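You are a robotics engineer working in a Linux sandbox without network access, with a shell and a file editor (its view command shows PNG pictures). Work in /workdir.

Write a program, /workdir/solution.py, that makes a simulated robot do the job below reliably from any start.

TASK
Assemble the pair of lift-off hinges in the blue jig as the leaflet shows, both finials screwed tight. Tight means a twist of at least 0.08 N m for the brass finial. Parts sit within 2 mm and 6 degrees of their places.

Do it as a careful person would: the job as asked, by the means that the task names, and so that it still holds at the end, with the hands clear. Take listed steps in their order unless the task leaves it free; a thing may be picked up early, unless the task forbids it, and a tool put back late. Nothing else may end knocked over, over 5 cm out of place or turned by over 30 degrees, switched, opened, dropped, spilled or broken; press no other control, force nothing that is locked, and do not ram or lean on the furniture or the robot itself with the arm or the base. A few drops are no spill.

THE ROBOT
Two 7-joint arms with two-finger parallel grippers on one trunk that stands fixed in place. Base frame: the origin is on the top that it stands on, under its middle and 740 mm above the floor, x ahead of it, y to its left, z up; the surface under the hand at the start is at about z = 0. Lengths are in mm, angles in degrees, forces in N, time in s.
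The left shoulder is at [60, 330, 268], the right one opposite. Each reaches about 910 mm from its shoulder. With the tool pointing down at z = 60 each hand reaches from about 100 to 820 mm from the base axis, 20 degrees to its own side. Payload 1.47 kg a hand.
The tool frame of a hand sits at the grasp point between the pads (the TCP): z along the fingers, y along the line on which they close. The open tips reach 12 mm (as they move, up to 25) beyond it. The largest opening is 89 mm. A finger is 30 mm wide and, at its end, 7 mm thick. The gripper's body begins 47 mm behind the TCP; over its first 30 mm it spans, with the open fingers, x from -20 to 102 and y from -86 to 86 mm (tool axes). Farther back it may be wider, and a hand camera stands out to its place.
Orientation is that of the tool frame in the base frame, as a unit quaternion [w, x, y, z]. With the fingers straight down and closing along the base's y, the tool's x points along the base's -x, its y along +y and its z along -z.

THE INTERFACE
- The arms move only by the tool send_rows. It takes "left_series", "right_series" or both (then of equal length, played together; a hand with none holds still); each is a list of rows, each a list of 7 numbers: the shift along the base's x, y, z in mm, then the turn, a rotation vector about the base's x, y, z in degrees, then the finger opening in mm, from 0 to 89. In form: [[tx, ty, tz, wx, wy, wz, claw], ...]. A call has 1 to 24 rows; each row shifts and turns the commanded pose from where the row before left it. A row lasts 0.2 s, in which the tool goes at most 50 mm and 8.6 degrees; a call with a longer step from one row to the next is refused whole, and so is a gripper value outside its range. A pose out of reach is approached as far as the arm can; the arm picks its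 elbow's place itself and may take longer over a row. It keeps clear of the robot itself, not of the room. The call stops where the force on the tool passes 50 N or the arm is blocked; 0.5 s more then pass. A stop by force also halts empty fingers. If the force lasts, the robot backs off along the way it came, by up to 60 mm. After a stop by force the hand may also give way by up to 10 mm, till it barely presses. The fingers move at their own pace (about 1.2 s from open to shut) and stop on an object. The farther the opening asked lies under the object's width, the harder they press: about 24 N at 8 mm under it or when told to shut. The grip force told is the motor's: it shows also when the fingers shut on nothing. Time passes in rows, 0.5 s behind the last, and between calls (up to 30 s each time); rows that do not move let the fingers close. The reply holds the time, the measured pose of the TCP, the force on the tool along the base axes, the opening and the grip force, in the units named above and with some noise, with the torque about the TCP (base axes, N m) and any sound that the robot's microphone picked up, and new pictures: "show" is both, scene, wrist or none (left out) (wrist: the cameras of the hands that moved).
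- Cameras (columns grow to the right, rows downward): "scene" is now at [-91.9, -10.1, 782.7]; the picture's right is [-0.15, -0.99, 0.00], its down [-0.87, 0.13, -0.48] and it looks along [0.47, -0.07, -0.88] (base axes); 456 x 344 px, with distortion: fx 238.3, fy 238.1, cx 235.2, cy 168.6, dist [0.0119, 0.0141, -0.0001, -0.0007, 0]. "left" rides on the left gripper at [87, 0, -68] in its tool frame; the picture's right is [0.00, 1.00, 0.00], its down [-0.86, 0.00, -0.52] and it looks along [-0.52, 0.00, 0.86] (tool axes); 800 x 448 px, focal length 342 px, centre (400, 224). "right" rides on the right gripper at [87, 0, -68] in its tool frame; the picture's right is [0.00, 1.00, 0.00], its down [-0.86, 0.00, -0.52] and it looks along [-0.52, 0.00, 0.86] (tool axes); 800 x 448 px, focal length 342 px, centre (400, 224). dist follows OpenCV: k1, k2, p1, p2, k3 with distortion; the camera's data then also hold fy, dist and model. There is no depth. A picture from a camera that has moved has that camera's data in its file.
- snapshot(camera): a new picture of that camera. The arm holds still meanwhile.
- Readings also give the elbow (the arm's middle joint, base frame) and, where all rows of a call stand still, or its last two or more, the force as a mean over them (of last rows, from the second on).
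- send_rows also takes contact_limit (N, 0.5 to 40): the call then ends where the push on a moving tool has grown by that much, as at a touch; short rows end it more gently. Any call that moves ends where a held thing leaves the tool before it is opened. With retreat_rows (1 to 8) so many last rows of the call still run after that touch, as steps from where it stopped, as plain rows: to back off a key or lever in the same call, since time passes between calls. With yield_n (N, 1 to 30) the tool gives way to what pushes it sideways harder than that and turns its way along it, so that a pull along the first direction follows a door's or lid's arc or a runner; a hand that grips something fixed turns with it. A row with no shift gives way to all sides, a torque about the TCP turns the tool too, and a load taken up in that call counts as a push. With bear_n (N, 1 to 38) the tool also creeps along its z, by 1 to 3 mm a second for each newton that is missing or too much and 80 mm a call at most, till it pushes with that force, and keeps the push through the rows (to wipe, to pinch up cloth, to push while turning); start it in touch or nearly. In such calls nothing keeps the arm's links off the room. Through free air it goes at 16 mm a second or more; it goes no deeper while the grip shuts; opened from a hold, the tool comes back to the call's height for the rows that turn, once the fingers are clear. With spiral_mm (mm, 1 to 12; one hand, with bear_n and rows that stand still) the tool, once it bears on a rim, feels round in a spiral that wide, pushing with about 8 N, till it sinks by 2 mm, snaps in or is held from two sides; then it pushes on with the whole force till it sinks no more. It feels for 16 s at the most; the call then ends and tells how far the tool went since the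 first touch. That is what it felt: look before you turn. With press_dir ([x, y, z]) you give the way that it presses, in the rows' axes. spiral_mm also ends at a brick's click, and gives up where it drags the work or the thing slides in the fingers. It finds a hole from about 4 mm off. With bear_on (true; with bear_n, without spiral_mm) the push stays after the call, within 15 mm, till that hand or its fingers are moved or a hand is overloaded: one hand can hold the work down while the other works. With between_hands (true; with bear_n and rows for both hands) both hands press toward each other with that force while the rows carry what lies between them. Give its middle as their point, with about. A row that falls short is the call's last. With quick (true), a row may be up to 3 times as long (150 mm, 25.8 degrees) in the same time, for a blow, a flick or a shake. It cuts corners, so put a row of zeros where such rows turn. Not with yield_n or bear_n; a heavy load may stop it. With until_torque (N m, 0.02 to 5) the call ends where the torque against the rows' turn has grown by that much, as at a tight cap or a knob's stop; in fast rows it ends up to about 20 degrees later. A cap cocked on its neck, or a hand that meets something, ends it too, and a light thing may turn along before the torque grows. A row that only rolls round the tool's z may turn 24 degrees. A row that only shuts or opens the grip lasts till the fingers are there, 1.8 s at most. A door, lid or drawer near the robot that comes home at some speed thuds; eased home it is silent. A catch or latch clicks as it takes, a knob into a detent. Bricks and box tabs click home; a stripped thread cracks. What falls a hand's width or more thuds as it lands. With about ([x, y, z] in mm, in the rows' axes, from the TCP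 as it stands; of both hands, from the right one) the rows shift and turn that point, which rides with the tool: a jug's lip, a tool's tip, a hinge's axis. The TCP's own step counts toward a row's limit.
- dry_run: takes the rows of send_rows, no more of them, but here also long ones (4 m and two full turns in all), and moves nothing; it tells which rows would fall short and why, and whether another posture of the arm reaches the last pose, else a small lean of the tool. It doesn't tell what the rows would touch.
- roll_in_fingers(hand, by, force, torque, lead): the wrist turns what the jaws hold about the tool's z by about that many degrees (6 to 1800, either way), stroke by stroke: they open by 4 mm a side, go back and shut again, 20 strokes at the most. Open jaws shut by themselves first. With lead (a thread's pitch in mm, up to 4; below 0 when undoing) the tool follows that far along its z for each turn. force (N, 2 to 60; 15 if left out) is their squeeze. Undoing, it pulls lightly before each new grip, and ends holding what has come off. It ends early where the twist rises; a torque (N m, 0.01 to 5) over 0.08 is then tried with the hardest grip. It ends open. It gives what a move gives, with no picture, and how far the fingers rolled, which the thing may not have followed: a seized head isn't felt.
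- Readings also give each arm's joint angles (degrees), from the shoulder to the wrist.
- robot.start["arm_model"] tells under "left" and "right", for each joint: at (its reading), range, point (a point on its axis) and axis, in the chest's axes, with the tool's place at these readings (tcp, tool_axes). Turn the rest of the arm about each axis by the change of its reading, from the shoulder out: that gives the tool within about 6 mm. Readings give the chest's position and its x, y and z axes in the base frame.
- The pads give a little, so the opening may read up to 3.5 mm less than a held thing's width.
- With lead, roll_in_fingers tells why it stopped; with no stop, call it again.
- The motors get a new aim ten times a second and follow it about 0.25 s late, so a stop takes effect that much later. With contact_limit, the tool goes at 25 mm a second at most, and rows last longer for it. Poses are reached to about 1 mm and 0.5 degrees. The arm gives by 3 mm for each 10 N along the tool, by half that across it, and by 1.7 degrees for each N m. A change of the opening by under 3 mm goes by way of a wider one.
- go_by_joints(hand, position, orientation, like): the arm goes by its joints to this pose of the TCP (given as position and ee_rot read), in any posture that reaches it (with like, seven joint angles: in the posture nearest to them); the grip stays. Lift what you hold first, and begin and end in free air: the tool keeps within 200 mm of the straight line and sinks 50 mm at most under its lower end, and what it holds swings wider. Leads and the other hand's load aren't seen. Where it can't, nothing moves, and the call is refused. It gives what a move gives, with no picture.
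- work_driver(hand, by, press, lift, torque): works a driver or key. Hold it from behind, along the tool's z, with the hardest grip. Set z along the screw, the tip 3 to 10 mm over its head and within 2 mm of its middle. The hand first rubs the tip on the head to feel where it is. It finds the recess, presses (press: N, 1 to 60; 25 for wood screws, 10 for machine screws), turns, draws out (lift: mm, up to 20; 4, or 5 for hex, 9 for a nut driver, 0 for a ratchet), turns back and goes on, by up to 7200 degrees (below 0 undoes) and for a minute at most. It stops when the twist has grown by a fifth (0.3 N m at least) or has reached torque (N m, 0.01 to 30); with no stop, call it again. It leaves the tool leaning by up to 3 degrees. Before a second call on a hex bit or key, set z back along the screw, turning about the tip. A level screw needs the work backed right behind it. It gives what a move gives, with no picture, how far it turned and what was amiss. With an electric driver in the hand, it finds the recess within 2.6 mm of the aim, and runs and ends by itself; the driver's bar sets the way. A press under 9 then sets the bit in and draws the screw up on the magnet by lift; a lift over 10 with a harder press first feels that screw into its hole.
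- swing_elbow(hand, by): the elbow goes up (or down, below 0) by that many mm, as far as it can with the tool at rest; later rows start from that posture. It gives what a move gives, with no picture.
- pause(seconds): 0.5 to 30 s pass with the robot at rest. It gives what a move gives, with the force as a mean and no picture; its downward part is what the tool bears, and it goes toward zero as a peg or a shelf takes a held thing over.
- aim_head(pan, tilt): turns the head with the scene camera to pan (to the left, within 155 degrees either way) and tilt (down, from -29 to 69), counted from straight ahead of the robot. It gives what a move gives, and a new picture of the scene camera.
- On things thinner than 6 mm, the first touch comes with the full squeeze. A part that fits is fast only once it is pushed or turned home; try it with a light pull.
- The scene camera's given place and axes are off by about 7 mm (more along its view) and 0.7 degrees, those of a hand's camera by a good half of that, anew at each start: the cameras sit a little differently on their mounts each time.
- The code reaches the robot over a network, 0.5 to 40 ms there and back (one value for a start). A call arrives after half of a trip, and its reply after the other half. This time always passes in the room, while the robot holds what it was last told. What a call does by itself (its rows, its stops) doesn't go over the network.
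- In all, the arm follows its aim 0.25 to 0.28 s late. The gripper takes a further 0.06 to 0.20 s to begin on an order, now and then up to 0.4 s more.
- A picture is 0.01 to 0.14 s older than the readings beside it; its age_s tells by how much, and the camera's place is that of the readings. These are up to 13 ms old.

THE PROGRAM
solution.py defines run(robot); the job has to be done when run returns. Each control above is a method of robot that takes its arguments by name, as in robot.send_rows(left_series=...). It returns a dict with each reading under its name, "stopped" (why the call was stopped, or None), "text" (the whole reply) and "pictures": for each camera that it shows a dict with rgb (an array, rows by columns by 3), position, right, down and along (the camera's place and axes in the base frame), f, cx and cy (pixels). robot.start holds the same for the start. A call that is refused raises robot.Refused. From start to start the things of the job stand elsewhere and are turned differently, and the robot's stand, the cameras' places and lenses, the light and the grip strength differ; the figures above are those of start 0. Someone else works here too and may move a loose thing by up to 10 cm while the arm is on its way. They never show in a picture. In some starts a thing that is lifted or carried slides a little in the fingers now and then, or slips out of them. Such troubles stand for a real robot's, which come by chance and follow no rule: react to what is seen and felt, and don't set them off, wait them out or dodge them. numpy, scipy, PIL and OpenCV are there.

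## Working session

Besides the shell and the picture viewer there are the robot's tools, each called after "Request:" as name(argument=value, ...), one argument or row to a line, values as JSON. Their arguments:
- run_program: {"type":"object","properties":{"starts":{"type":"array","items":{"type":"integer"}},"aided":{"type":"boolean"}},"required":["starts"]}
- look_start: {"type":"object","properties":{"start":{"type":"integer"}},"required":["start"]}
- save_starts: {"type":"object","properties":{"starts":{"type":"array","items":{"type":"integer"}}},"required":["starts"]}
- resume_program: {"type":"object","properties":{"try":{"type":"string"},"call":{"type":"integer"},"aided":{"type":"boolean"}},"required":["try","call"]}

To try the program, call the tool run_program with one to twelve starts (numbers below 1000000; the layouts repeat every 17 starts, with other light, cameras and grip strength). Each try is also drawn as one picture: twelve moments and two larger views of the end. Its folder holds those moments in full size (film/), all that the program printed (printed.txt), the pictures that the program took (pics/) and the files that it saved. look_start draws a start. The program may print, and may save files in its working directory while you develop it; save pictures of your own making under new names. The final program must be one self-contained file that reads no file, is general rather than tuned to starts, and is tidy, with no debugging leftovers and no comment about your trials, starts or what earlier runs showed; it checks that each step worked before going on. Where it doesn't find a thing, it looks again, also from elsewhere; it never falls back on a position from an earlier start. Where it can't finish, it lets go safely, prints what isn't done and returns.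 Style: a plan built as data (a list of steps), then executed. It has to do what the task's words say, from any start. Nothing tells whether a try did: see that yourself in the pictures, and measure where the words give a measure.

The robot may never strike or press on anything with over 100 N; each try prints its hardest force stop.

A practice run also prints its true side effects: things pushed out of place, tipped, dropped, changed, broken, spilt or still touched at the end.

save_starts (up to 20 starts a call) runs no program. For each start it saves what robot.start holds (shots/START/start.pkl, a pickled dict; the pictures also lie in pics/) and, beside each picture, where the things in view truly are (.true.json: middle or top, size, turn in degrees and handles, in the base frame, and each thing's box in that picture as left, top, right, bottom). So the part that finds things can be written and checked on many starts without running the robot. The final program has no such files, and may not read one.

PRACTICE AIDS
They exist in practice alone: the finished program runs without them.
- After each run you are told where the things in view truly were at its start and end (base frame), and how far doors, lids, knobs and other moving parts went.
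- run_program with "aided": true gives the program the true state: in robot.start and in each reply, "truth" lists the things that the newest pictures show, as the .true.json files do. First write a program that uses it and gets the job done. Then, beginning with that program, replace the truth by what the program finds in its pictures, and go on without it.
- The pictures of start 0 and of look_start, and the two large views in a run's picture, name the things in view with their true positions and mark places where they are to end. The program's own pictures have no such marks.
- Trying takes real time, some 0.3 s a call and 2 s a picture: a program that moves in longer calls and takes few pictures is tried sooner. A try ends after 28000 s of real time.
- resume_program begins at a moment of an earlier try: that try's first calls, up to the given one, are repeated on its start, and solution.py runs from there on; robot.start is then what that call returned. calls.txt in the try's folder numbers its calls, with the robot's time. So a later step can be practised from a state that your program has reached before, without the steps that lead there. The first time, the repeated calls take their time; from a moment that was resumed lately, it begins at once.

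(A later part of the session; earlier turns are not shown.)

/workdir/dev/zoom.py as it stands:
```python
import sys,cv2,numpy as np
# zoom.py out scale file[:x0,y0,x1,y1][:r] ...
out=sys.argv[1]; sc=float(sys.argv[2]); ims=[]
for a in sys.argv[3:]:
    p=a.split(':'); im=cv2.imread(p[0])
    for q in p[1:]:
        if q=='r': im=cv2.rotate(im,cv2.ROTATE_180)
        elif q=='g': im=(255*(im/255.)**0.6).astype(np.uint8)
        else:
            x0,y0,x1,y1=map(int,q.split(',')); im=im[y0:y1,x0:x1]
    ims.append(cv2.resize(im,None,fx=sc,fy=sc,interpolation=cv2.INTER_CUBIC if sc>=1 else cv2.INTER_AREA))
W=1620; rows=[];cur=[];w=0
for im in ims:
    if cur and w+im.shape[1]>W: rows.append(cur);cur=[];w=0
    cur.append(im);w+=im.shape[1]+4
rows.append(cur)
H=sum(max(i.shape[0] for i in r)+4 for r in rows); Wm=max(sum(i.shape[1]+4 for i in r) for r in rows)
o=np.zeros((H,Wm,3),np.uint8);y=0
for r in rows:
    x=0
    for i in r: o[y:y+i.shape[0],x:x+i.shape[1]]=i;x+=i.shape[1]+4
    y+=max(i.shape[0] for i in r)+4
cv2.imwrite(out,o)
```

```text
truly, at the end (base frame, mm): frame leaf middle [300.0, 169.0, 58.0], turned 90.0 degrees; steel pivot pin middle [195.0, 125.0, 46.0], turned -90.0 degrees; brass bearing ring middle [199.0, 166.0, 27.0], turned -110.0 degrees; door leaf middle [305.0, 72.0, 18.0], turned 102.0 degrees; frame leaf middle [300.0, -309.0, 58.0], turned -90.0 degrees; door leaf middle [356.0, -178.0, 8.0], turned -120.0 degrees; grooved roller middle [260.0, 460.0, 9.0], turned -90.0 degrees; black bridge plate middle [350.0, 520.0, 21.0], turned -90.0 degrees; grooved roller middle [260.0, 530.0, 9.0], turned -90.0 degrees; guide pillar middle [135.0, -770.0, 54.0], turned -90.0 degrees; grooved roller middle [260.0, 600.0, 9.0], turned -90.0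 degrees; hole punch middle [85.0, -770.0, 29.0], turned -90.0 degrees; guide pillar middle [135.0, -830.0, 54.0], turned -90.0 degrees; hole punch middle [85.0, -820.0, 29.0], turned -90.0 degrees
   l t3.7 n12 p[279.9 429.4 320.7] y90 l0 e[-0.1 -0.6  0.7] F[-1.0, -0.3, -1.0] w88.9 j7 -98 el494   
   r t6.6 n12 p[ 280.3 -430.1  319.6] y90 l0 e[ 0.3 -0.1 -0.4] F[0.8, 0.4, -0.2] w88.7 j7 -83 el461   
blob ((276.0, -69.00003051757812), (71.99998474121094, 287.99993896484375), 0.0)
   l t8.1 n4 p[236.  297.3 281.6] y90 l25 e[-0.   1.1  1.6] F[-0.4, -0.8, 0.5] w88.9 j7 -92 el435   
   l t10.2 n7 p[282.6  78.  174.1] y50 l12 e[ 1.2 -1.3 -0.9] F[0.3, -0.7, 0.5] w88.9 j7 -101 el556   
   l t12.9 n11 p[233.2 175.3 169.8] y135 l10 e[ 1.   0.5 -0.2] F[0.2, 0.0, 0.1] w88.9 j7 -26 el433   
   l t14.9 n7 p[141.5 131.4 280. ] y180 l25 e[0.7 0.4 0. ] F[1.1, -0.2, 0.6] w88.9 j7 30 el285   
   l t16.6 n5 p[208.3 -21.4 259.1] y215 l15 e[-0.5 -0.4 -0.9] F[-0.3, 1.2, 0.0] w88.9 j7 61 el389   
   l t18.4 n6 p[246.5 188.6 190.1] y255 l20 e[2.3 1.8 0.1] F[-0.6, 0.0, 0.0] w88.9 j7 74 el332   
   l t23.1 n21 p[280.2 359.7 319.7] y90 l0 e[ 0.2 -1.3 -0.3] F[-0.6, -0.3, 0.0] w88.9 j7 -86 el487   
   r t24.4 n4 p[ 235.6 -433.6  280.6] y90 l25 e[-0.4  0.6  0.6] F[-0.7, -0.3, 0.4] w88.7 j7 -90 el404   
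   r t26.4 n7 p[ 281.9 -217.2  174.6] y50 l12 e[ 0.5  0.1 -0.4] F[0.7, 0.5, 0.1] w88.7 j7 -94 el497   
   r t29.1 n11 p[ 232.7 -312.8  169.4] y135 l10 e[ 0.5 -0.  -0.6] F[-0.3, 0.1, 0.4] w88.7 j7 -34 el352   
   r t30.2 n7 p[ 203.  -298.7  205.6] y150 l14 e[ 62.2 -29.7 -74.4] F[0.2, -0.6, -0.3] w88.7 j7 -18 el263   
   r t31.8 n5 p[ 268.3 -146.7  186.6] y185 l5 e[ 59.5 -29.7 -73.4] F[0.3, 0.1, -0.3] w88.7 j7 25 el494   
   r t33.7 n6 p[ 307.2 -355.5  115.9] y225 l9 e[ 63.  -30.7 -74.1] F[0.2, -0.2, -0.6] w88.7 j7 32 el503   
   r t38.5 n21 p[ 341.2 -528.1  246.1] y61 l13 e[ 61.2 -29.1 -73.9] F[0.0, 0.0, 0.1] w88.7 j7 -134 el552

start 4: the program ran to its end; ended at 39 s after 29 calls; force stops 0; side effects: none; picture: runs/017_start4/film.png
truly, at the start (base frame, mm): frame leaf middle [350.0, 319.0, 58.0], turned 90.0 degrees; door leaf middle [186.0, 260.0, 5.0], turned 30.0 degrees; frame leaf middle [350.0, -159.0, 58.0], turned -90.0 degrees; door leaf middle [425.0, 4.0, 5.0], turned 168.0 degrees; brass finial middle [439.0, -239.0, 13.0], turned 81.0 degrees; leaflet middle [579.0, 33.0, 133.0], turned -91.0 degrees
truly, at the end (base frame, mm): frame leaf middle [350.0, 319.0, 58.0], turned 90.0 degrees; steel pivot pin middle [245.0, 275.0, 46.0], turned -90.0 degrees; brass bearing ring middle [242.0, 336.0, 27.0], turned -177.0 degrees; door leaf middle [186.0, 260.0, 5.0], turned 30.0 degrees; frame leaf middle [350.0, -159.0, 58.0], turned -90.0 degrees; door leaf middle [425.0, 4.0, 5.0], turned 168.0 degrees; brass finial middle [200.0, 182.0, 13.0], turned -95.0 degrees; grooved roller middle [310.0, 610.0, 9.0], turned -90.0 degrees; grooved roller middle [242.0, 645.0, 9.0], turned -90.0 degrees; grooved roller middle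 [310.0, 680.0, 9.0], turned -90.0 degrees; black bridge plate middle [400.0, 670.0, 21.0], turned -90.0 degrees; grooved roller middle [242.0, 715.0, 9.0], turned -90.0 degrees; grooved roller middle [310.0, 750.0, 9.0], turned -90.0 degrees; guide pillar middle [185.0, -620.0, 54.0], turned -90.0 degrees; hole punch middle [135.0, -620.0, 29.0], turned -90.0 degrees; guide pillar middle [185.0, -680.0, 54.0], turned -90.0 degrees
   l t3.0 n12 p[280.3 429.  321.1] y90 l0 e[ 0.3 -1.   1.1] F[-1.3, 0.5, 0.7] w88.7 j7 -79 el454   
   r t5.9 n12 p[ 281.3 -430.9  322.6] y90 l0 e[ 1.3 -0.9  2.6] F[0.1, -0.6, -0.2] w88.7 j7 -100 el498   
blob ((331.5, 84.0), (294.0, 69.0), 90.0)
   l t7.3 n4 p[291.5 449.2 280.6] y90 l25 e[-0.  -0.   0.6] F[-0.2, 0.5, 0.1] w88.7 j7 -88 el426   
   l t9.3 n7 p[337.8 232.3 176.8] y50 l12 e[ 0.9 -0.   1.8] F[0.2, -0.3, 0.3] w88.7 j7 -93 el500   
   l t12.0 n11 p[286.3 328.4 172.2] y135 l10 e[-1.4  0.6  2.2] F[-0.2, 0.9, 0.0] w88.7 j7 -29 el429   
   l t14.0 n7 p[196.3 284.4 279.6] y180 l25 e[ 0.   0.4 -0.4] F[-0.2, 0.5, 0.6] w88.7 j7 15 el251   
   l t15.5 n5 p[264.6 133.1 256.7] y215 l15 e[ 0.3  1.1 -3.3] F[-0.3, -0.9, -0.4] w88.7 j7 52 el441   
   l t17.4 n6 p[301.1 341.3 190.8] y255 l20 e[1.4 1.5 0.8] F[-0.3, 0.2, -0.7] w88.7 j7 62 el430   
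   l t22.1 n21 p[281.5 515.  319.7] y90 l0 e[ 1.5  1.  -0.3] F[-0.9, -0.2, 0.0] w88.7 j7 -107 el507   
   r t23.4 n4 p[ 289.4 -281.   277.7] y90 l25 e[-2.1  0.2 -2.3] F[1.2, 0.3, 0.2] w88.7 j7 -94 el491   
   r t25.7 n7 p[337.4 -66.7 177.9] y50 l12 e[ 0.5 -2.4  2.9] F[-0.7, 0.0, -0.4] w88.7 j7 -103 el565   
   r t28.4 n11 p[ 286.1 -160.6  169. ] y135 l10 e[-1.6 -0.8 -1. ] F[0.6, 0.1, 0.1] w88.7 j7 -26 el504   
   r t30.5 n7 p[ 195.1 -114.4  279.4] y180 l25 e[-1.2  1.6 -0.6] F[0.9, -0.5, -0.5] w88.7 j7 31 el356   
   r t32.1 n5 p[263.5  36.2 258.9] y215 l15 e[-0.8  0.2 -1.1] F[0.7, 0.8, -0.8] w88.7 j7 66 el455   
   r t33.8 n6 p[ 297.4 -168.1  187.9] y255 l20 e[-2.3  3.7 -2.1] F[0.1, 0.0, -0.2] w88.7 j7 79 el402   
   r t38.5 n21 p[ 279.  -346.   318.7] y90 l0 e[-1.   0.  -1.3] F[0.0, 0.3, 0.2] w88.7 j7 -84 el484

start 5: the program ran to its end; ended at 44 s after 30 calls; force stops 0; side effects: none; picture: runs/017_start5/film.png
truly, at the start (base frame, mm): frame leaf middle [350.0, 169.0, 58.0], turned 90.0 degrees; door leaf middle [215.0, 285.0, 5.0], turned -58.0 degrees; frame leaf middle [350.0, -309.0, 58.0], turned -90.0 degrees; brass finial middle [401.0, -329.0, 13.0], turned 118.0 degrees; leaflet middle [527.0, -65.0, 133.0], turned -99.0 degrees
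truly, at the end (base frame, mm): frame leaf middle [350.0, 169.0, 58.0], turned 90.0 degrees; steel pivot pin middle [245.0, 125.0, 46.0], turned -90.0 degrees; brass bearing ring middle [252.0, 201.0, 27.0], turned -98.0 degrees; door leaf middle [215.0, 285.0, 5.0], turned -58.0 degrees; frame leaf middle [350.0, -309.0, 58.0], turned -90.0 degrees; door leaf middle [177.0, -425.0, 5.0], turned 137.0 degrees; grooved roller middle [310.0, 460.0, 9.0], turned -90.0 degrees; grooved roller middle [242.0, 495.0, 9.0], turned -90.0 degrees; grooved roller middle [310.0, 530.0, 9.0], turned -90.0 degrees; black bridge plate middle [400.0, 520.0, 21.0], turned -90.0 degrees; grooved roller middle [242.0, 565.0, 9.0], turned -90.0 degrees; guide pillar middle [185.0, -770.0, 54.0], turned -90.0 degrees; grooved roller middle [310.0, 600.0, 9.0], turned -90.0 degrees; hole punch middle [135.0, -770.0, 29.0], turned -90.0 degrees; guide pillar middle [185.0, -830.0, 54.0], turned -90.0 degrees; black thumb screw middle [83.0, -785.0, 28.0], turned -90.0 degrees
   l t3.0 n12 p[279.8 431.2 320.5] y90 l0 e[-0.2  1.2  0.5] F[-0.3, 1.1, 0.5] w88.6 j7 -96 el492   
   r t10.8 n34 p[ 279.6 -430.4  321.3] y90 l0 e[-0.4 -0.4  1.3] F[0.3, 0.0, 0.8] w89.1 j7 -95 el491   
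blob ((324.0, -69.0), (288.0, 66.0), 90.0)
   l t12.2 n4 p[283.7 296.2 280.9] y90 l25 e[-0.3 -0.   0.9] F[0.0, 0.1, 0.3] w88.6 j7 -91 el476   
   l t14.3 n7 p[329.9  78.7 175.8] y50 l12 e[ 0.5 -0.6  0.8] F[-0.2, -0.1, 0.3] w88.6 j7 -102 el565   
   l t17.0 n11 p[280.1 175.7 170.4] y135 l10 e[-0.1  0.9  0.4] F[0.9, 1.3, 0.5] w88.6 j7 -24 el495   
   l t19.0 n7 p[187.4 130.7 280.5] y180 l25 e[-1.4 -0.3  0.5] F[0.5, -0.3, 0.2] w88.6 j7 33 el347   
   l t20.5 n5 p[255.4 -19.4 259.3] y215 l15 e[-1.4  1.6 -0.7] F[-0.5, -0.1, 0.2] w88.6 j7 66 el455   
   l t22.3 n6 p[291.5 187.6 189.7] y255 l20 e[-0.7  0.8 -0.3] F[-0.7, -0.5, 0.5] w88.6 j7 78 el409   
   l t27.0 n21 p[279.  361.3 319.5] y90 l0 e[-1.   0.3 -0.5] F[-0.7, 1.0, 0.2] w88.6 j7 -84 el482   
   r t28.5 n4 p[ 283.1 -434.8  281. ] y90 l25 e[-0.9 -0.6  1. ] F[-1.2, 0.1, 0.5] w89.1 j7 -107 el498   
   r t30.6 n7 p[ 329.  -217.7  175.6] y50 l12 e[-0.4 -0.4  0.6] F[-0.1, 0.7, -0.2] w89.1 j7 -112 el546   
   r t33.4 n11 p[ 279.4 -314.4  170.3] y135 l10 e[-0.8 -1.6  0.3] F[0.7, 0.3, 0.7] w89.1 j7 -46 el451   
   r t35.4 n7 p[ 187.8 -269.2  279.7] y180 l25 e[-1.  -0.2 -0.3] F[0.2, -0.6, 0.2] w89.1 j7 1 el225   
   r t37.1 n5 p[ 256.5 -117.8  261.3] y215 l15 e[-0.3 -0.8  1.3] F[-0.2, -0.1, -0.3] w89.1 j7 36 el330   
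   r t39.0 n6 p[ 291.8 -325.3  190.6] y255 l20 e[-0.4 -0.5  0.6] F[0.7, 0.3, -0.4] w89.1 j7 44 el310   
   r t43.8 n21 p[ 278.7 -500.1  320.4] y90 l0 e[-1.3 -1.1  0.4] F[1.0, -0.2, -0.1] w89.1 j7 -120 el523

start 6: the program ran to its end; ended at 47 s after 30 calls; force stops 0; side effects: none; picture: runs/017_start6/film.png
truly, at the start (base frame, mm): frame leaf middle [350.0, 119.0, 58.0], turned 90.0 degrees; door leaf middle [304.0, 231.0, 9.0], turned -18.0 degrees; frame leaf middle [350.0, -359.0, 58.0], turned -90.0 degrees; door leaf middle [421.0, -478.0, 9.0], turned 79.0 degrees; brass finial middle [405.0, -107.0, 13.0], turned -105.0 degrees; leaflet middle [571.0, -81.0, 133.0], turned -96.0 degrees
truly, at the end (base frame, mm): frame leaf middle [350.0, 119.0, 58.0], turned 90.0 degrees; steel pivot pin middle [245.0, 75.0, 46.0], turned -90.0 degrees; brass bearing ring middle [251.0, 141.0, 27.0], turned -105.0 degrees; door leaf middle [304.0, 231.0, 9.0], turned -18.0 degrees; frame leaf middle [350.0, -359.0, 58.0], turned -90.0 degrees; door leaf middle [421.0, -478.0, 9.0], turned 79.0 degrees; brass finial middle [328.0, -510.0, 13.0], turned -125.0 degrees; grooved roller middle [310.0, 410.0, 9.0], turned -90.0 degrees; grooved roller middle [242.0, 445.0, 9.0], turned -90.0 degrees; grooved roller middle [310.0, 480.0, 9.0], turned -90.0 degrees; black bridge plate middle [400.0, 470.0, 21.0], turned -90.0 degrees; grooved roller middle [242.0, 515.0, 9.0], turned -90.0 degrees; guide pillar middle [185.0, -820.0, 54.0], turned -90.0 degrees; grooved roller middle [310.0, 550.0, 9.0], turned -90.0 degrees; hole punch middle [135.0, -820.0, 29.0], turned -90.0 degrees; guide pillar middle [185.0, -880.0, 54.0], turned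 -90.0 degrees
   l t3.1 n12 p[279.2 428.5 322.2] y90 l0 e[-0.8 -1.5  2.2] F[0.0, -0.3, -0.2] w88.5 j7 -105 el499   
   r t11.0 n34 p[ 279.2 -429.7  320.8] y90 l0 e[-0.8  0.3  0.8] F[0.2, 0.6, -0.5] w89.0 j7 -97 el488   
blob ((334.5, -118.5), (279.0, 63.0), 90.0)
   l t12.6 n5 p[293.7 245.6 281. ] y90 l25 e[-0.8 -1.1  1. ] F[-1.1, -0.2, 0.2] w88.5 j7 -96 el497   
   l t15.3 n7 p[339.7  30.4 174.7] y50 l12 e[-0.2  0.6 -0.3] F[-0.8, -0.2, 0.5] w88.5 j7 -101 el564   
   l t18.9 n11 p[291.  124.2 167.8] y135 l10 e[ 0.3 -1.1 -2.2] F[0.8, 0.3, -0.3] w88.5 j7 -27 el515   
   l t20.9 n7 p[198.7  80.1 278.7] y180 l25 e[-0.6 -1.4 -1.3] F[-0.5, 0.0, 0.1] w88.5 j7 30 el366   
   l t22.8 n5 p[266.6 -70.3 261.6] y215 l15 e[-0.7  0.2  1.6] F[0.0, 0.0, -0.9] w88.5 j7 70 el461   
   l t24.6 n6 p[302.6 137.3 188.3] y255 l20 e[-0.1  0.  -1.7] F[-0.1, -0.3, 0.1] w88.5 j7 84 el421   
   l t29.3 n21 p[278.4 311.6 319.7] y90 l0 e[-1.6  0.1 -0.3] F[0.1, 0.5, -0.6] w88.5 j7 -79 el488   
   r t30.7 n4 p[ 292.3 -484.1  280. ] y90 l25 e[-2.2 -0.4  0. ] F[-1.4, -0.7, 0.6] w89.0 j7 -115 el518   
   r t33.4 n7 p[ 340.3 -268.2  175.8] y50 l12 e[ 0.4 -1.4  0.8] F[0.5, 0.3, -0.1] w89.0 j7 -118 el547   
   r t37.0 n11 p[ 291.  -361.7  168.9] y135 l10 e[ 0.3  0.6 -1.1] F[0.0, -0.1, 0.0] w89.0 j7 -54 el474   
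   r t39.0 n7 p[ 198.6 -318.2  280.8] y180 l25 e[-0.7  0.3  0.8] F[-0.3, -0.6, -0.2] w89.0 j7 -12 el233   
   r t40.5 n5 p[ 267.7 -165.4  260.6] y215 l15 e[0.4 1.1 0.6] F[0.8, 1.2, 0.4] w89.0 j7 27 el314   
   r t42.5 n6 p[ 298.4 -374.1  191.1] y255 l20 e[-4.3  0.2  1.1] F[-0.4, 0.0, 0.9] w89.0 j7 39 el357   
   r t47.3 n21 p[ 277.7 -549.9  320.1] y90 l0 e[-2.3 -1.4  0.1] F[0.4, -0.3, 0.8] w89.0 j7 -127 el540

start 7: the program ran to its end; ended at 47 s after 30 calls; force stops 0; side effects: none; picture: runs/017_start7/film.png
truly, at the start (base frame, mm): frame leaf middle [350.0, 319.0, 58.0], turned 90.0 degrees; steel pivot pin middle [245.0, 275.0, 46.0], turned -90.0 degrees; door leaf middle [397.0, 212.0, 9.0], turned -154.0 degrees; frame leaf middle [350.0, -159.0, 58.0], turned -90.0 degrees; steel pivot pin middle [245.0, -115.0, 46.0], turned -90.0 degrees; door leaf middle [234.0, -273.0, 5.0], turned 83.0 degrees; brass finial middle [382.0, 471.0, 13.0], turned -127.0 degrees; brass finial middle [208.0, -203.0, 13.0], turned 46.0 degrees; leaflet middle [531.0, 178.0, 133.0], turned -81.0 degrees; grooved roller middle [310.0, 610.0, 9.0], turned -90.0 degrees; black bridge plate middle [400.0, 670.0, 21.0], turned -90.0 degrees; grooved roller middle [310.0, 680.0, 9.0], turned -90.0 degrees; grooved roller middle [310.0, 750.0, 9.0], turned -90.0 degrees
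truly, at the end (base frame, mm): frame leaf middle [350.0, 319.0, 58.0], turned 90.0 degrees; steel pivot pin middle [245.0, 275.0, 46.0], turned -90.0 degrees; brass bearing ring middle [237.0, 328.0, 27.0], turned 11.0 degrees; door leaf middle [397.0, 212.0, 9.0], turned -154.0 degrees; frame leaf middle [350.0, -159.0, 58.0], turned -90.0 degrees; steel pivot pin middle [245.0, -115.0, 46.0], turned -90.0 degrees; door leaf middle [234.0, -273.0, 5.0], turned 83.0 degrees; brass finial middle [382.0, 471.0, 13.0], turned -127.0 degrees; brass finial middle [208.0, -203.0, 13.0], turned 46.0 degrees; grooved roller middle [310.0, 610.0, 9.0], turned -90.0 degrees; grooved roller middle [242.0, 645.0, 9.0], turned -90.0 degrees; grooved roller middle [310.0, 680.0, 9.0], turned -90.0 degrees; black bridge plate middle [400.0, 670.0, 21.0], turned -90.0 degrees; grooved roller middle [242.0, 715.0, 9.0], turned -90.0 degrees; guide pillar middle [185.0, -620.0, 54.0], turned -90.0 degrees; grooved roller middle [310.0, 750.0, 9.0], turned -90.0 degrees
   l t7.9 n34 p[279.4 430.5 320.3] y90 l0 e[-0.6  0.5  0.3] F[-0.4, 0.8, 0.8] w88.8 j7 -97 el492   
   r t11.1 n12 p[ 280.2 -431.   320.6] y90 l0 e[ 0.2 -1.   0.6] F[0.0, 0.1, 0.3] w88.7 j7 -104 el502   
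blob ((324.0, 70.5), (291.0, 72.0), 90.0)
   l t12.5 n4 p[282.7 436.1 280.3] y90 l25 e[-1.3  0.4  0.3] F[0.2, 0.1, 0.0] w88.8 j7 -109 el504   
   l t15.2 n7 p[327.8 221.8 177.4] y50 l12 e[-1.6  3.   2.4] F[0.0, -0.7, 0.1] w88.8 j7 -114 el546   
   l t18.3 n11 p[279.4 316.5 169.8] y135 l10 e[-0.8  2.2 -0.2] F[-0.1, 0.4, -0.1] w88.8 j7 -48 el451   
   l t20.4 n7 p[186.7 271.9 280.6] y180 l25 e[-2.1  1.4  0.6] F[-0.8, 0.3, 0.0] w88.8 j7 -2 el218   
   l t22.0 n5 p[255.1 119.8 259.5] y215 l15 e[-1.7  1.3 -0.5] F[-0.7, 0.3, -0.2] w88.8 j7 34 el314   
   l t24.5 n6 p[289.7 326.6 189. ] y255 l20 e[-2.5  0.3 -1. ] F[0.9, 0.0, 0.2] w88.8 j7 44 el307   
   l t29.3 n21 p[278.2 501.  320.2] y90 l0 e[-1.8  0.5  0.2] F[0.1, 0.5, 1.4] w88.8 j7 -120 el526   
   r t30.7 n4 p[ 285.3 -295.4  280.5] y90 l25 e[ 1.3 -0.7  0.5] F[0.2, 0.0, -1.0] w88.7 j7 -100 el492   
   r t33.4 n7 p[329.  -79.1 175.3] y50 l12 e[-0.4 -1.3  0.3] F[0.0, 0.5, -0.3] w88.7 j7 -106 el560   
   r t36.2 n11 p[ 280.7 -175.5  170.6] y135 l10 e[ 0.5 -2.2  0.6] F[-0.9, -0.4, -0.1] w88.7 j7 -33 el484   
   r t38.3 n7 p[ 188.6 -130.8  278.7] y180 l25 e[-0.2 -1.3 -1.3] F[0.6, -0.4, 0.8] w88.7 j7 25 el315   
   r t40.2 n5 p[257.5  21.6 258.8] y215 l15 e[ 0.7 -0.9 -1.2] F[-0.2, 0.0, 0.0] w88.7 j7 59 el412   
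   r t42.0 n6 p[ 291.6 -187.3  190.9] y255 l20 e[-0.6 -2.   0.9] F[-0.1, -0.4, 0.7] w88.7 j7 71 el364   
   r t46.8 n21 p[ 278.8 -361.2  319.4] y90 l0 e[-1.2 -1.7 -0.6] F[-0.3, 0.3, -0.5] w88.7 j7 -90 el486

start 8: the program ran to its end; ended at 38 s after 29 calls; force stops 0; side effects: none; picture: runs/017_start8/film.png
truly, at the start (base frame, mm): frame leaf middle [350.0, 169.0, 58.0], turned 90.0 degrees; door leaf middle [168.0, 94.0, 5.0], turned 142.0 degrees; frame leaf middle [350.0, -309.0, 58.0], turned -90.0 degrees; door leaf middle [433.0, -415.0, 5.0], turned -25.0 degrees; brass finial middle [443.0, 287.0, 13.0], turned -77.0 degrees; brass finial middle [444.0, -338.0, 8.0], turned 113.0 degrees; leaflet middle [535.0, -105.0, 133.0], turned -95.0 degrees; grooved roller middle [310.0, 460.0, 9.0], turned -90.0 degrees; black bridge plate middle [400.0, 520.0, 21.0], turned -90.0 degrees; grooved roller middle [242.0, 495.0, 9.0], turned -90.0 degrees; grooved roller middle [310.0, 530.0, 9.0], turned -90.0 degrees
truly, at the end (base frame, mm): frame leaf middle [350.0, 169.0, 58.0], turned 90.0 degrees; steel pivot pin middle [245.0, 125.0, 46.0], turned -90.0 degrees; brass bearing ring middle [243.0, 200.0, 27.0], turned -98.0 degrees; door leaf middle [168.0, 94.0, 5.0], turned 142.0 degrees; frame leaf middle [350.0, -309.0, 58.0], turned -90.0 degrees; door leaf middle [433.0, -415.0, 5.0], turned -25.0 degrees; brass finial middle [443.0, 287.0, 13.0], turned -77.0 degrees; grooved roller middle [310.0, 460.0, 9.0], turned -90.0 degrees; grooved roller middle [242.0, 495.0, 9.0], turned -90.0 degrees; grooved roller middle [310.0, 530.0, 9.0], turned -90.0 degrees; black bridge plate middle [400.0, 520.0, 21.0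], turned -90.0 degrees; grooved roller middle [242.0, 565.0, 9.0], turned -90.0 degrees; guide pillar middle [185.0, -770.0, 54.0], turned -90.0 degrees; grooved roller middle [310.0, 600.0, 9.0], turned -90.0 degrees; hole punch middle [135.0, -770.0, 29.0], turned -90.0 degrees; guide pillar middle [185.0, -830.0, 54.0], turned -90.0 degrees
   l t3.1 n12 p[279.7 429.8 319.8] y90 l0 e[-0.3 -0.2 -0.2] F[-0.1, 0.5, 0.7] w88.7 j7 -82 el459   
   r t6.0 n12 p[ 278.7 -430.4  319.5] y90 l0 e[-1.3 -0.4 -0.5] F[-0.6, -0.1, -0.9] w88.9 j7 -80 el453   
blob ((325.4999694824219, -73.50003051757812), (290.99993896484375, 68.99998474121094), 90.0)
   l t7.4 n4 p[285.  292.1 280.7] y90 l25 e[-0.5  0.4  0.7] F[-0.6, 0.1, -0.7] w88.7 j7 -74 el439   
   l t9.3 n7 p[332.1  73.6 175.9] y50 l12 e[ 1.2 -1.2  0.9] F[0.7, 0.6, -0.1] w88.7 j7 -93 el561   
   l t12.1 n11 p[280.9 170.  170.2] y135 l10 e[-0.8 -0.3  0.2] F[-0.6, 0.6, 0.6] w88.7 j7 -7 el503   
   l t14.0 n7 p[189.4 126.4 279.2] y180 l25 e[-0.9 -0.1 -0.8] F[-0.3, -0.2, 0.1] w88.7 j7 52 el417   
   l t15.6 n5 p[258.4 -26.4 260.1] y215 l15 e[ 0.1 -0.9  0.1] F[0.1, -0.2, 0.1] w88.7 j7 91 el547   
   l t17.3 n6 p[291.8 182.8 189.7] y255 l20 e[-1.9  0.5 -0.3] F[0.3, 0.3, 0.2] w88.7 j7 102 el510   
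   l t22.1 n21 p[278.5 356.2 319.9] y90 l0 e[-1.5 -0.3 -0.1] F[0.4, 0.7, 0.7] w88.7 j7 -67 el453   
   r t23.4 n4 p[ 285.4 -438.7  280. ] y90 l25 e[-0.1  0.   0. ] F[-0.4, -0.3, -0.1] w88.9 j7 -88 el425   
   r t25.4 n7 p[ 329.9 -220.8  174.3] y50 l12 e[-1.   1.  -0.7] F[-1.5, -0.7, -0.7] w88.9 j7 -93 el508   
   r t28.2 n11 p[ 280.7 -316.5  168.6] y135 l10 e[-1.   0.8 -1.4] F[-0.9, 0.0, 0.2] w88.9 j7 -29 el428   
   r t30.1 n7 p[ 190.4 -273.3  279.4] y180 l25 e[ 0.1  0.2 -0.6] F[-0.5, -0.7, -0.1] w88.9 j7 17 el247   
   r t31.7 n5 p[ 258.6 -121.4  259.4] y215 l15 e[ 0.3  0.1 -0.6] F[0.4, 0.9, -0.1] w88.9 j7 53 el435   
   r t33.5 n6 p[ 292.7 -329.5  188.7] y255 l20 e[-1.  -0.2 -1.3] F[0.3, 0.5, 0.7] w88.9 j7 63 el419   
   r t38.3 n21 p[ 277.7 -503.2  318.5] y90 l0 e[-2.3  0.3 -1.5] F[-0.8, 0.7, 0.0] w88.9 j7 -105 el501

start 9: the program ran to its end; ended at 41 s after 29 calls; force stops 0; side effects: none; picture: runs/017_start9/film.png
truly, at the start (base frame, mm): frame leaf middle [350.0, 219.0, 58.0], turned 90.0 degrees; door leaf middle [269.0, 81.0, 9.0], turned 24.0 degrees; frame leaf middle [350.0, -259.0, 58.0], turned -90.0 degrees; door leaf middle [393.0, -59.0, 9.0], turned 45.0 degrees; brass finial middle [339.0, -417.0, 13.0], turned 50.0 degrees; leaflet middle [595.0, -96.0, 133.0], turned -91.0 degrees; grooved roller middle [310.0, 510.0, 9.0], turned -90.0 degrees
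truly, at the end (base frame, mm): frame leaf middle [350.0, 219.0, 58.0], turned 90.0 degrees; steel pivot pin middle [245.0, 175.0, 46.0], turned -90.0 degrees; brass bearing ring middle [240.0, 223.0, 27.0], turned -90.0 degrees; door leaf middle [269.0, 81.0, 9.0], turned 24.0 degrees; frame leaf middle [350.0, -259.0, 58.0], turned -90.0 degrees; door leaf middle [393.0, -59.0, 9.0], turned 45.0 degrees; brass finial middle [339.0, -417.0, 13.0], turned 50.0 degrees; grooved roller middle [310.0, 510.0, 9.0], turned -90.0 degrees; grooved roller middle [242.0, 545.0, 9.0], turned -90.0 degrees; grooved roller middle [310.0, 580.0, 9.0], turned -90.0 degrees; black bridge plate middle [400.0, 570.0, 21.0], turned -90.0 degrees; grooved roller middle [242.0, 615.0, 9.0], turned -90.0 degrees; guide pillar middle [185.0, -720.0, 54.0], turned -90.0 degrees; grooved roller middle [310.0, 650.0, 9.0], turned -90.0 degrees; hole punch middle [135.0, -720.0, 29.0], turned -90.0 degrees; guide pillar middle [185.0, -780.0, 54.0], turned -90.0 degrees
   l t3.0 n12 p[280.1 429.8 317.9] y90 l0 e[ 0.1 -0.2 -2.1] F[-0.7, 0.6, 0.1] w88.8 j7 -98 el491   
   r t6.0 n12 p[ 280.4 -430.3  320.8] y90 l0 e[ 0.4 -0.3  0.8] F[-0.5, 0.2, 0.1] w88.9 j7 -80 el457   
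blob ((323.4320068359375, -25.397506713867188), (66.2712173461914, 285.62841796875), 1.080924153327942)
   l t7.4 n4 p[284.4 340.2 279.4] y90 l25 e[ 1.   0.4 -0.6] F[-0.2, -0.2, 0.1] w88.8 j7 -98 el485   
   l t10.2 n7 p[328.4 124.  175.3] y50 l12 e[-0.4  1.   0.3] F[0.8, 0.6, 0.3] w88.8 j7 -106 el560   
   l t13.8 n11 p[279.1 218.8 169.1] y135 l10 e[-0.6  0.4 -0.9] F[0.7, -0.3, -0.5] w88.8 j7 -33 el471   
   l t15.8 n7 p[185.4 173.6 280. ] y180 l25 e[-2.8 -1.   0. ] F[0.2, 0.3, -0.4] w88.8 j7 23 el286   
   l t17.5 n5 p[256.1  22.1 259.3] y215 l15 e[-0.1 -0.5 -0.7] F[-0.2, 0.1, 0.2] w88.8 j7 55 el409   
   l t19.4 n6 p[291.4 231.3 188.5] y255 l20 e[-0.2  0.9 -1.5] F[-0.2, -0.6, -0.1] w88.8 j7 66 el365   
   l t24.3 n21 p[278.9 405.  319.9] y90 l0 e[-1.1  0.4 -0.1] F[0.7, 0.6, -0.4] w88.8 j7 -96 el491   
   r t25.7 n4 p[ 283.5 -391.4  281.6] y90 l25 e[ 0.1 -0.8  1.6] F[-0.7, 0.2, -0.2] w88.9 j7 -83 el425   
   r t27.7 n7 p[ 328.  -172.6  174.5] y50 l12 e[-0.8  1.1 -0.5] F[-0.4, 0.7, 1.0] w88.9 j7 -92 el531   
   r t30.5 n11 p[ 280.6 -269.1  169.1] y135 l10 e[ 0.9  0.1 -0.9] F[-0.2, -0.7, 0.7] w88.9 j7 -21 el445   
   r t32.5 n7 p[ 187.8 -223.7  280.3] y180 l25 e[-0.4  1.7  0.3] F[0.6, -0.8, 0.2] w88.9 j7 30 el293   
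   r t34.1 n5 p[256.1 -71.  261.4] y215 l15 e[-0.1  2.4  1.4] F[-0.2, -0.3, -0.4] w88.9 j7 65 el476   
   r t36.1 n6 p[ 290.7 -280.7  190.9] y255 l20 e[-0.9  0.5  0.9] F[-0.1, -0.2, 0.2] w88.9 j7 76 el440   
   r t40.9 n21 p[ 279.  -455.1  319.2] y90 l0 e[-1.   0.3 -0.8] F[0.6, 1.1, 0.1] w88.9 j7 -91 el474

start 10: the program ran to its end; ended at 39 s after 29 calls; force stops 0; side effects: none; picture: runs/017_start10/film.png
truly, at the start (base frame, mm): frame leaf middle [300.0, 269.0, 58.0], turned 90.0 degrees; door leaf middle [109.0, 138.0, 5.0], turned -6.0 degrees; frame leaf middle [300.0, -209.0, 58.0], turned -90.0 degrees; door leaf middle [216.0, 15.0, 5.0], turned 170.0 degrees; brass finial middle [305.0, -359.0, 8.0], turned 52.0 degrees; leaflet middle [536.0, 94.0, 133.0], turned -90.0 degrees
truly, at the end (base frame, mm): frame leaf middle [300.0, 269.0, 58.0], turned 90.0 degrees; steel pivot pin middle [195.0, 225.0, 46.0], turned -90.0 degrees; brass bearing ring middle [189.0, 258.0, 27.0], turned 16.0 degrees; door leaf middle [109.0, 138.0, 5.0], turned -6.0 degrees; frame leaf middle [300.0, -209.0, 58.0], turned -90.0 degrees; door leaf middle [216.0, 15.0, 5.0], turned 170.0 degrees; brass finial middle [305.0, -359.0, 8.0], turned 52.0 degrees; grooved roller middle [260.0, 560.0, 9.0], turned -90.0 degrees; black bridge plate middle [350.0, 620.0, 21.0], turned -90.0 degrees; grooved roller middle [260.0, 630.0, 9.0], turned -90.0 degrees; grooved roller middle [192.0, 595.0, 9.0], turned -90.0 degrees; grooved roller middle [260.0, 700.0, 9.0], turned -90.0 degrees; grooved roller middle [192.0, 665.0, 9.0], turned -90.0 degrees; guide pillar middle [135.0, -670.0, 54.0], turned -90.0 degrees; hole punch middle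 [85.0, -670.0, 29.0], turned -90.0 degrees; guide pillar middle [135.0, -730.0, 54.0], turned -90.0 degrees
   l t3.0 n12 p[279.7 430.2 320.4] y90 l0 e[-0.3  0.2  0.4] F[-0.2, -1.0, 0.1] w88.8 j7 -72 el428   
   r t5.9 n12 p[ 281.2 -430.6  321. ] y90 l0 e[ 1.2 -0.6  1. ] F[0.3, 0.2, -0.2] w88.7 j7 -88 el475   
blob ((262.4999694824219, 32.999969482421875), (281.99993896484375, 68.99998474121094), 90.0)
   l t7.4 n4 p[222.6 398.5 280.9] y90 l25 e[0.1 0.3 0.9] F[0.3, -0.2, -0.4] w88.8 j7 -74 el336   
   l t9.3 n7 p[265.4 180.3 176.3] y50 l12 e[-2.5 -1.   1.3] F[-0.2, -0.4, -0.3] w88.8 j7 -78 el473   
   l t12.3 n11 p[217.4 277.1 169.1] y135 l10 e[-1.3  0.3 -0.9] F[0.1, -0.2, -0.3] w88.8 j7 -17 el318   
   l t14.1 n7 p[181.4 258.4 218.7] y154 l15 e[ 54.1  25.4 -61.3] F[0.0, -1.0, 0.0] w88.8 j7 -3 el254   
   l t15.8 n5 p[249.  102.2 197. ] y190 l6 e[ 53.7  21.2 -63. ] F[-0.3, 0.1, 0.1] w88.8 j7 34 el485   
   l t17.8 n6 p[285.2 311.8 126.2] y229 l10 e[ 54.5  23.  -63.8] F[0.5, 0.3, -0.8] w88.8 j7 42 el456   
   l t22.7 n21 p[332.7 487.9 256.1] y65 l11 e[ 52.7  24.9 -63.9] F[-1.2, -0.3, -0.3] w88.8 j7 -125 el537   
   r t24.0 n4 p[ 223.8 -332.9  278.5] y90 l25 e[ 1.3 -0.7 -1.5] F[-0.2, 0.1, -0.1] w88.7 j7 -84 el397   
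   r t26.0 n7 p[ 267.1 -115.7  174.7] y50 l12 e[-0.8 -0.4 -0.3] F[-0.1, 0.0, 0.6] w88.7 j7 -93 el546   
   r t28.8 n11 p[ 219.2 -211.7  169.6] y135 l10 e[ 0.5 -0.9 -0.4] F[-1.0, 0.0, -0.1] w88.7 j7 -19 el389   
   r t30.9 n7 p[ 127.6 -166.7  278.8] y180 l25 e[ 0.3  0.3 -1.2] F[-0.6, -0.3, -0.3] w88.7 j7 34 el270   
   r t32.5 n5 p[196.6 -16.1 259.9] y215 l15 e[ 1.3 -1.1 -0.1] F[0.4, -0.6, -0.2] w88.7 j7 61 el391   
   r t34.5 n6 p[ 232.5 -224.7  186.6] y255 l20 e[ 1.8 -1.9 -3.4] F[0.3, 0.3, -0.2] w88.7 j7 73 el327   
   r t39.3 n21 p[ 279.3 -397.7  318.5] y90 l0 e[-0.7 -0.7 -1.5] F[-0.2, 0.1, 0.0] w88.7 j7 -87 el480

start 11: the program ran to its end; ended at 47 s after 30 calls; force stops 0; side effects: none; picture: runs/017_start11/film.png
truly, at the start (base frame, mm): frame leaf middle [350.0, 69.0, 58.0], turned 90.0 degrees; steel pivot pin middle [245.0, 25.0, 46.0], turned -90.0 degrees; door leaf middle [419.0, 8.0, 7.0], turned -156.0 degrees; frame leaf middle [350.0, -409.0, 58.0], turned -90.0 degrees; steel pivot pin middle [245.0, -365.0, 46.0], turned -90.0 degrees; brass bearing ring middle [249.0, -413.0, 27.0], turned -93.0 degrees; door leaf middle [81.0, -449.0, 5.0], turned 67.0 degrees; brass finial middle [164.0, 158.0, 13.0], turned 28.0 degrees; brass finial middle [249.0, -282.0, 13.0], turned 149.0 degrees; guide pillar middle [185.0, -870.0, 54.0], turned -90.0 degrees; hole punch middle [135.0, -870.0, 29.0], turned -90.0 degrees; black thumb screw middle [83.0, -885.0, 28.0], turned -90.0 degrees; guide pillar middle [185.0, -930.0, 54.0], turned -90.0 degrees; hole punch middle [135.0, -920.0, 29.0], turned -90.0 degrees; hole punch middle [135.0, -970.0, 29.0], turned -90.0 degrees; leaflet middle [573.0, -288.0, 133.0],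 turned -93.0 degrees
truly, at the end (base frame, mm): frame leaf middle [350.0, 69.0, 58.0], turned 90.0 degrees; steel pivot pin middle [245.0, 25.0, 46.0], turned -90.0 degrees; brass bearing ring middle [237.0, 104.0, 27.0], turned -96.0 degrees; door leaf middle [419.0, 8.0, 7.0], turned -156.0 degrees; frame leaf middle [350.0, -409.0, 58.0], turned -90.0 degrees; brass finial middle [164.0, 158.0, 13.0], turned 28.0 degrees; brass finial middle [249.0, -282.0, 13.0], turned 149.0 degrees; grooved roller middle [310.0, 360.0, 9.0], turned -90.0 degrees; grooved roller middle [242.0, 395.0, 9.0], turned -90.0 degrees; grooved roller middle [310.0, 430.0, 9.0], turned -90.0 degrees; black bridge plate middle [400.0, 420.0, 21.0], turned -90.0 degrees; grooved roller middle [242.0, 465.0, 9.0], turned -90.0 degrees; grooved roller middle [310.0, 500.0, 9.0], turned -90.0 degrees; guide pillar middle [185.0, -870.0, 54.0], turned -90.0 degrees; hole punch middle [135.0, -870.0, 29.0], turned -90.0 degrees; guide pillar middle [185.0, -930.0, 54.0], turned -90.0 degrees
   l t3.8 n12 p[278.6 429.3 320.2] y90 l0 e[-1.4 -0.7  0.2] F[0.3, -0.1, -0.1] w88.6 j7 -103 el499   
   r t11.7 n34 p[ 282.1 -430.1  319.1] y90 l0 e[ 2.1 -0.1 -0.9] F[-0.5, 0.0, -0.4] w89.0 j7 -102 el500   
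blob ((324.0, -151.5), (297.0, 72.0), 90.0)
   l t14.3 n6 p[282.1 216.4 278.8] y90 l25 e[-1.9  2.7 -1.2] F[-0.1, -1.2, 0.3] w88.6 j7 -89 el484   
   l t16.4 n7 p[328.4  -2.  172. ] y50 l12 e[-1.   1.2 -3. ] F[0.4, -0.4, 1.4] w88.6 j7 -96 el565   
   l t19.1 n11 p[280.6  92.9 168.5] y135 l10 e[ 0.4  0.6 -1.5] F[0.3, 0.1, 0.3] w88.6 j7 -20 el525   
   l t21.1 n7 p[188.2  47.3 277.6] y180 l25 e[-0.6 -1.2 -2.4] F[-0.1, -0.1, -0.2] w88.6 j7 39 el402   
   l t22.6 n5 p[ 257.1 -103.   259.6] y215 l15 e[ 0.3  0.5 -0.4] F[-0.1, 0.3, -0.2] w88.6 j7 74 el462   
   l t24.5 n6 p[291.9 106.8 187. ] y255 l20 e[-0.3  2.5 -3. ] F[0.2, 0.3, 0.1] w88.6 j7 88 el425   
   l t29.3 n21 p[280.2 278.2 318.7] y90 l0 e[ 0.2 -0.3 -1.3] F[0.2, 0.3, 0.0] w88.6 j7 -75 el493   
   r t30.6 n4 p[ 288.9 -519.4  279.1] y90 l25 e[ 4.9 -2.7 -0.9] F[-0.4, 0.3, -0.3] w89.0 j7 -127 el544   
   r t32.7 n7 p[ 330.  -299.8  173.1] y50 l12 e[ 0.6  0.  -1.9] F[-0.2, -0.1, -0.7] w89.0 j7 -127 el543   
   r t35.4 n11 p[ 281.6 -397.3  170. ] y135 l10 e[ 1.4 -2.   0. ] F[-0.3, -0.1, 0.0] w89.0 j7 -67 el483   
   r t37.4 n7 p[ 189.5 -352.6  279.5] y180 l25 e[ 0.7 -1.1 -0.5] F[-0.4, 0.0, 0.6] w89.0 j7 -29 el236   
   r t39.7 n5 p[ 257.6 -200.5  259.7] y215 l15 e[ 0.8 -1.  -0.3] F[-1.0, -0.1, 0.3] w89.0 j7 38 el377   
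   r t42.2 n6 p[ 292.1 -406.1  189. ] y255 l20 e[-0.1  1.2 -1. ] F[0.0, -0.4, -0.4] w89.0 j7 46 el415   
   r t47.0 n21 p[ 281.7 -581.3  319.3] y90 l0 e[ 1.7  0.2 -0.7] F[0.0, -0.6, 0.0] w89.0 j7 -126 el547
```

```bash
cd /workdir; ls runs/017_start3 runs/017_start3/pics; sed -n 18,26p runs/017_start3/calls.txt | cut -c1-400; python3 dev/zoom.py /tmp/m.png 0.66 $(ls runs/017_start2/pics/*_{left,right}.png | grep -v 000_ | head -12)
```

```text
runs/017_start3:
calls.txt
film
film.png
log.pkl
pics
printed.txt
solution.py

runs/017_start3/pics:
000_left.json
000_left.png
000_right.json
000_right.png
000_scene.json
000_scene.png
004_scene.json
004_scene.png
006_left.json
006_left.png
008_left.json
008_left.png
011_left.json
011_left.png
013_left.json
013_left.png
015_left.json
015_left.png
018_left.json
018_left.png
022_right.json
022_right.png
024_right.json
024_right.png
026_right.json
026_right.png
029_right.json
029_right.png
031_right.json
031_right.png
033_right.json
033_right.png
18 24.4 s snapshot
19 26.4 s send_rows
20 26.4 s snapshot
21 29.1 s send_rows
22 29.1 s snapshot
23 30.2 s send_rows
24 30.3 s snapshot
25 31.8 s send_rows
26 31.8 s snapshot
```

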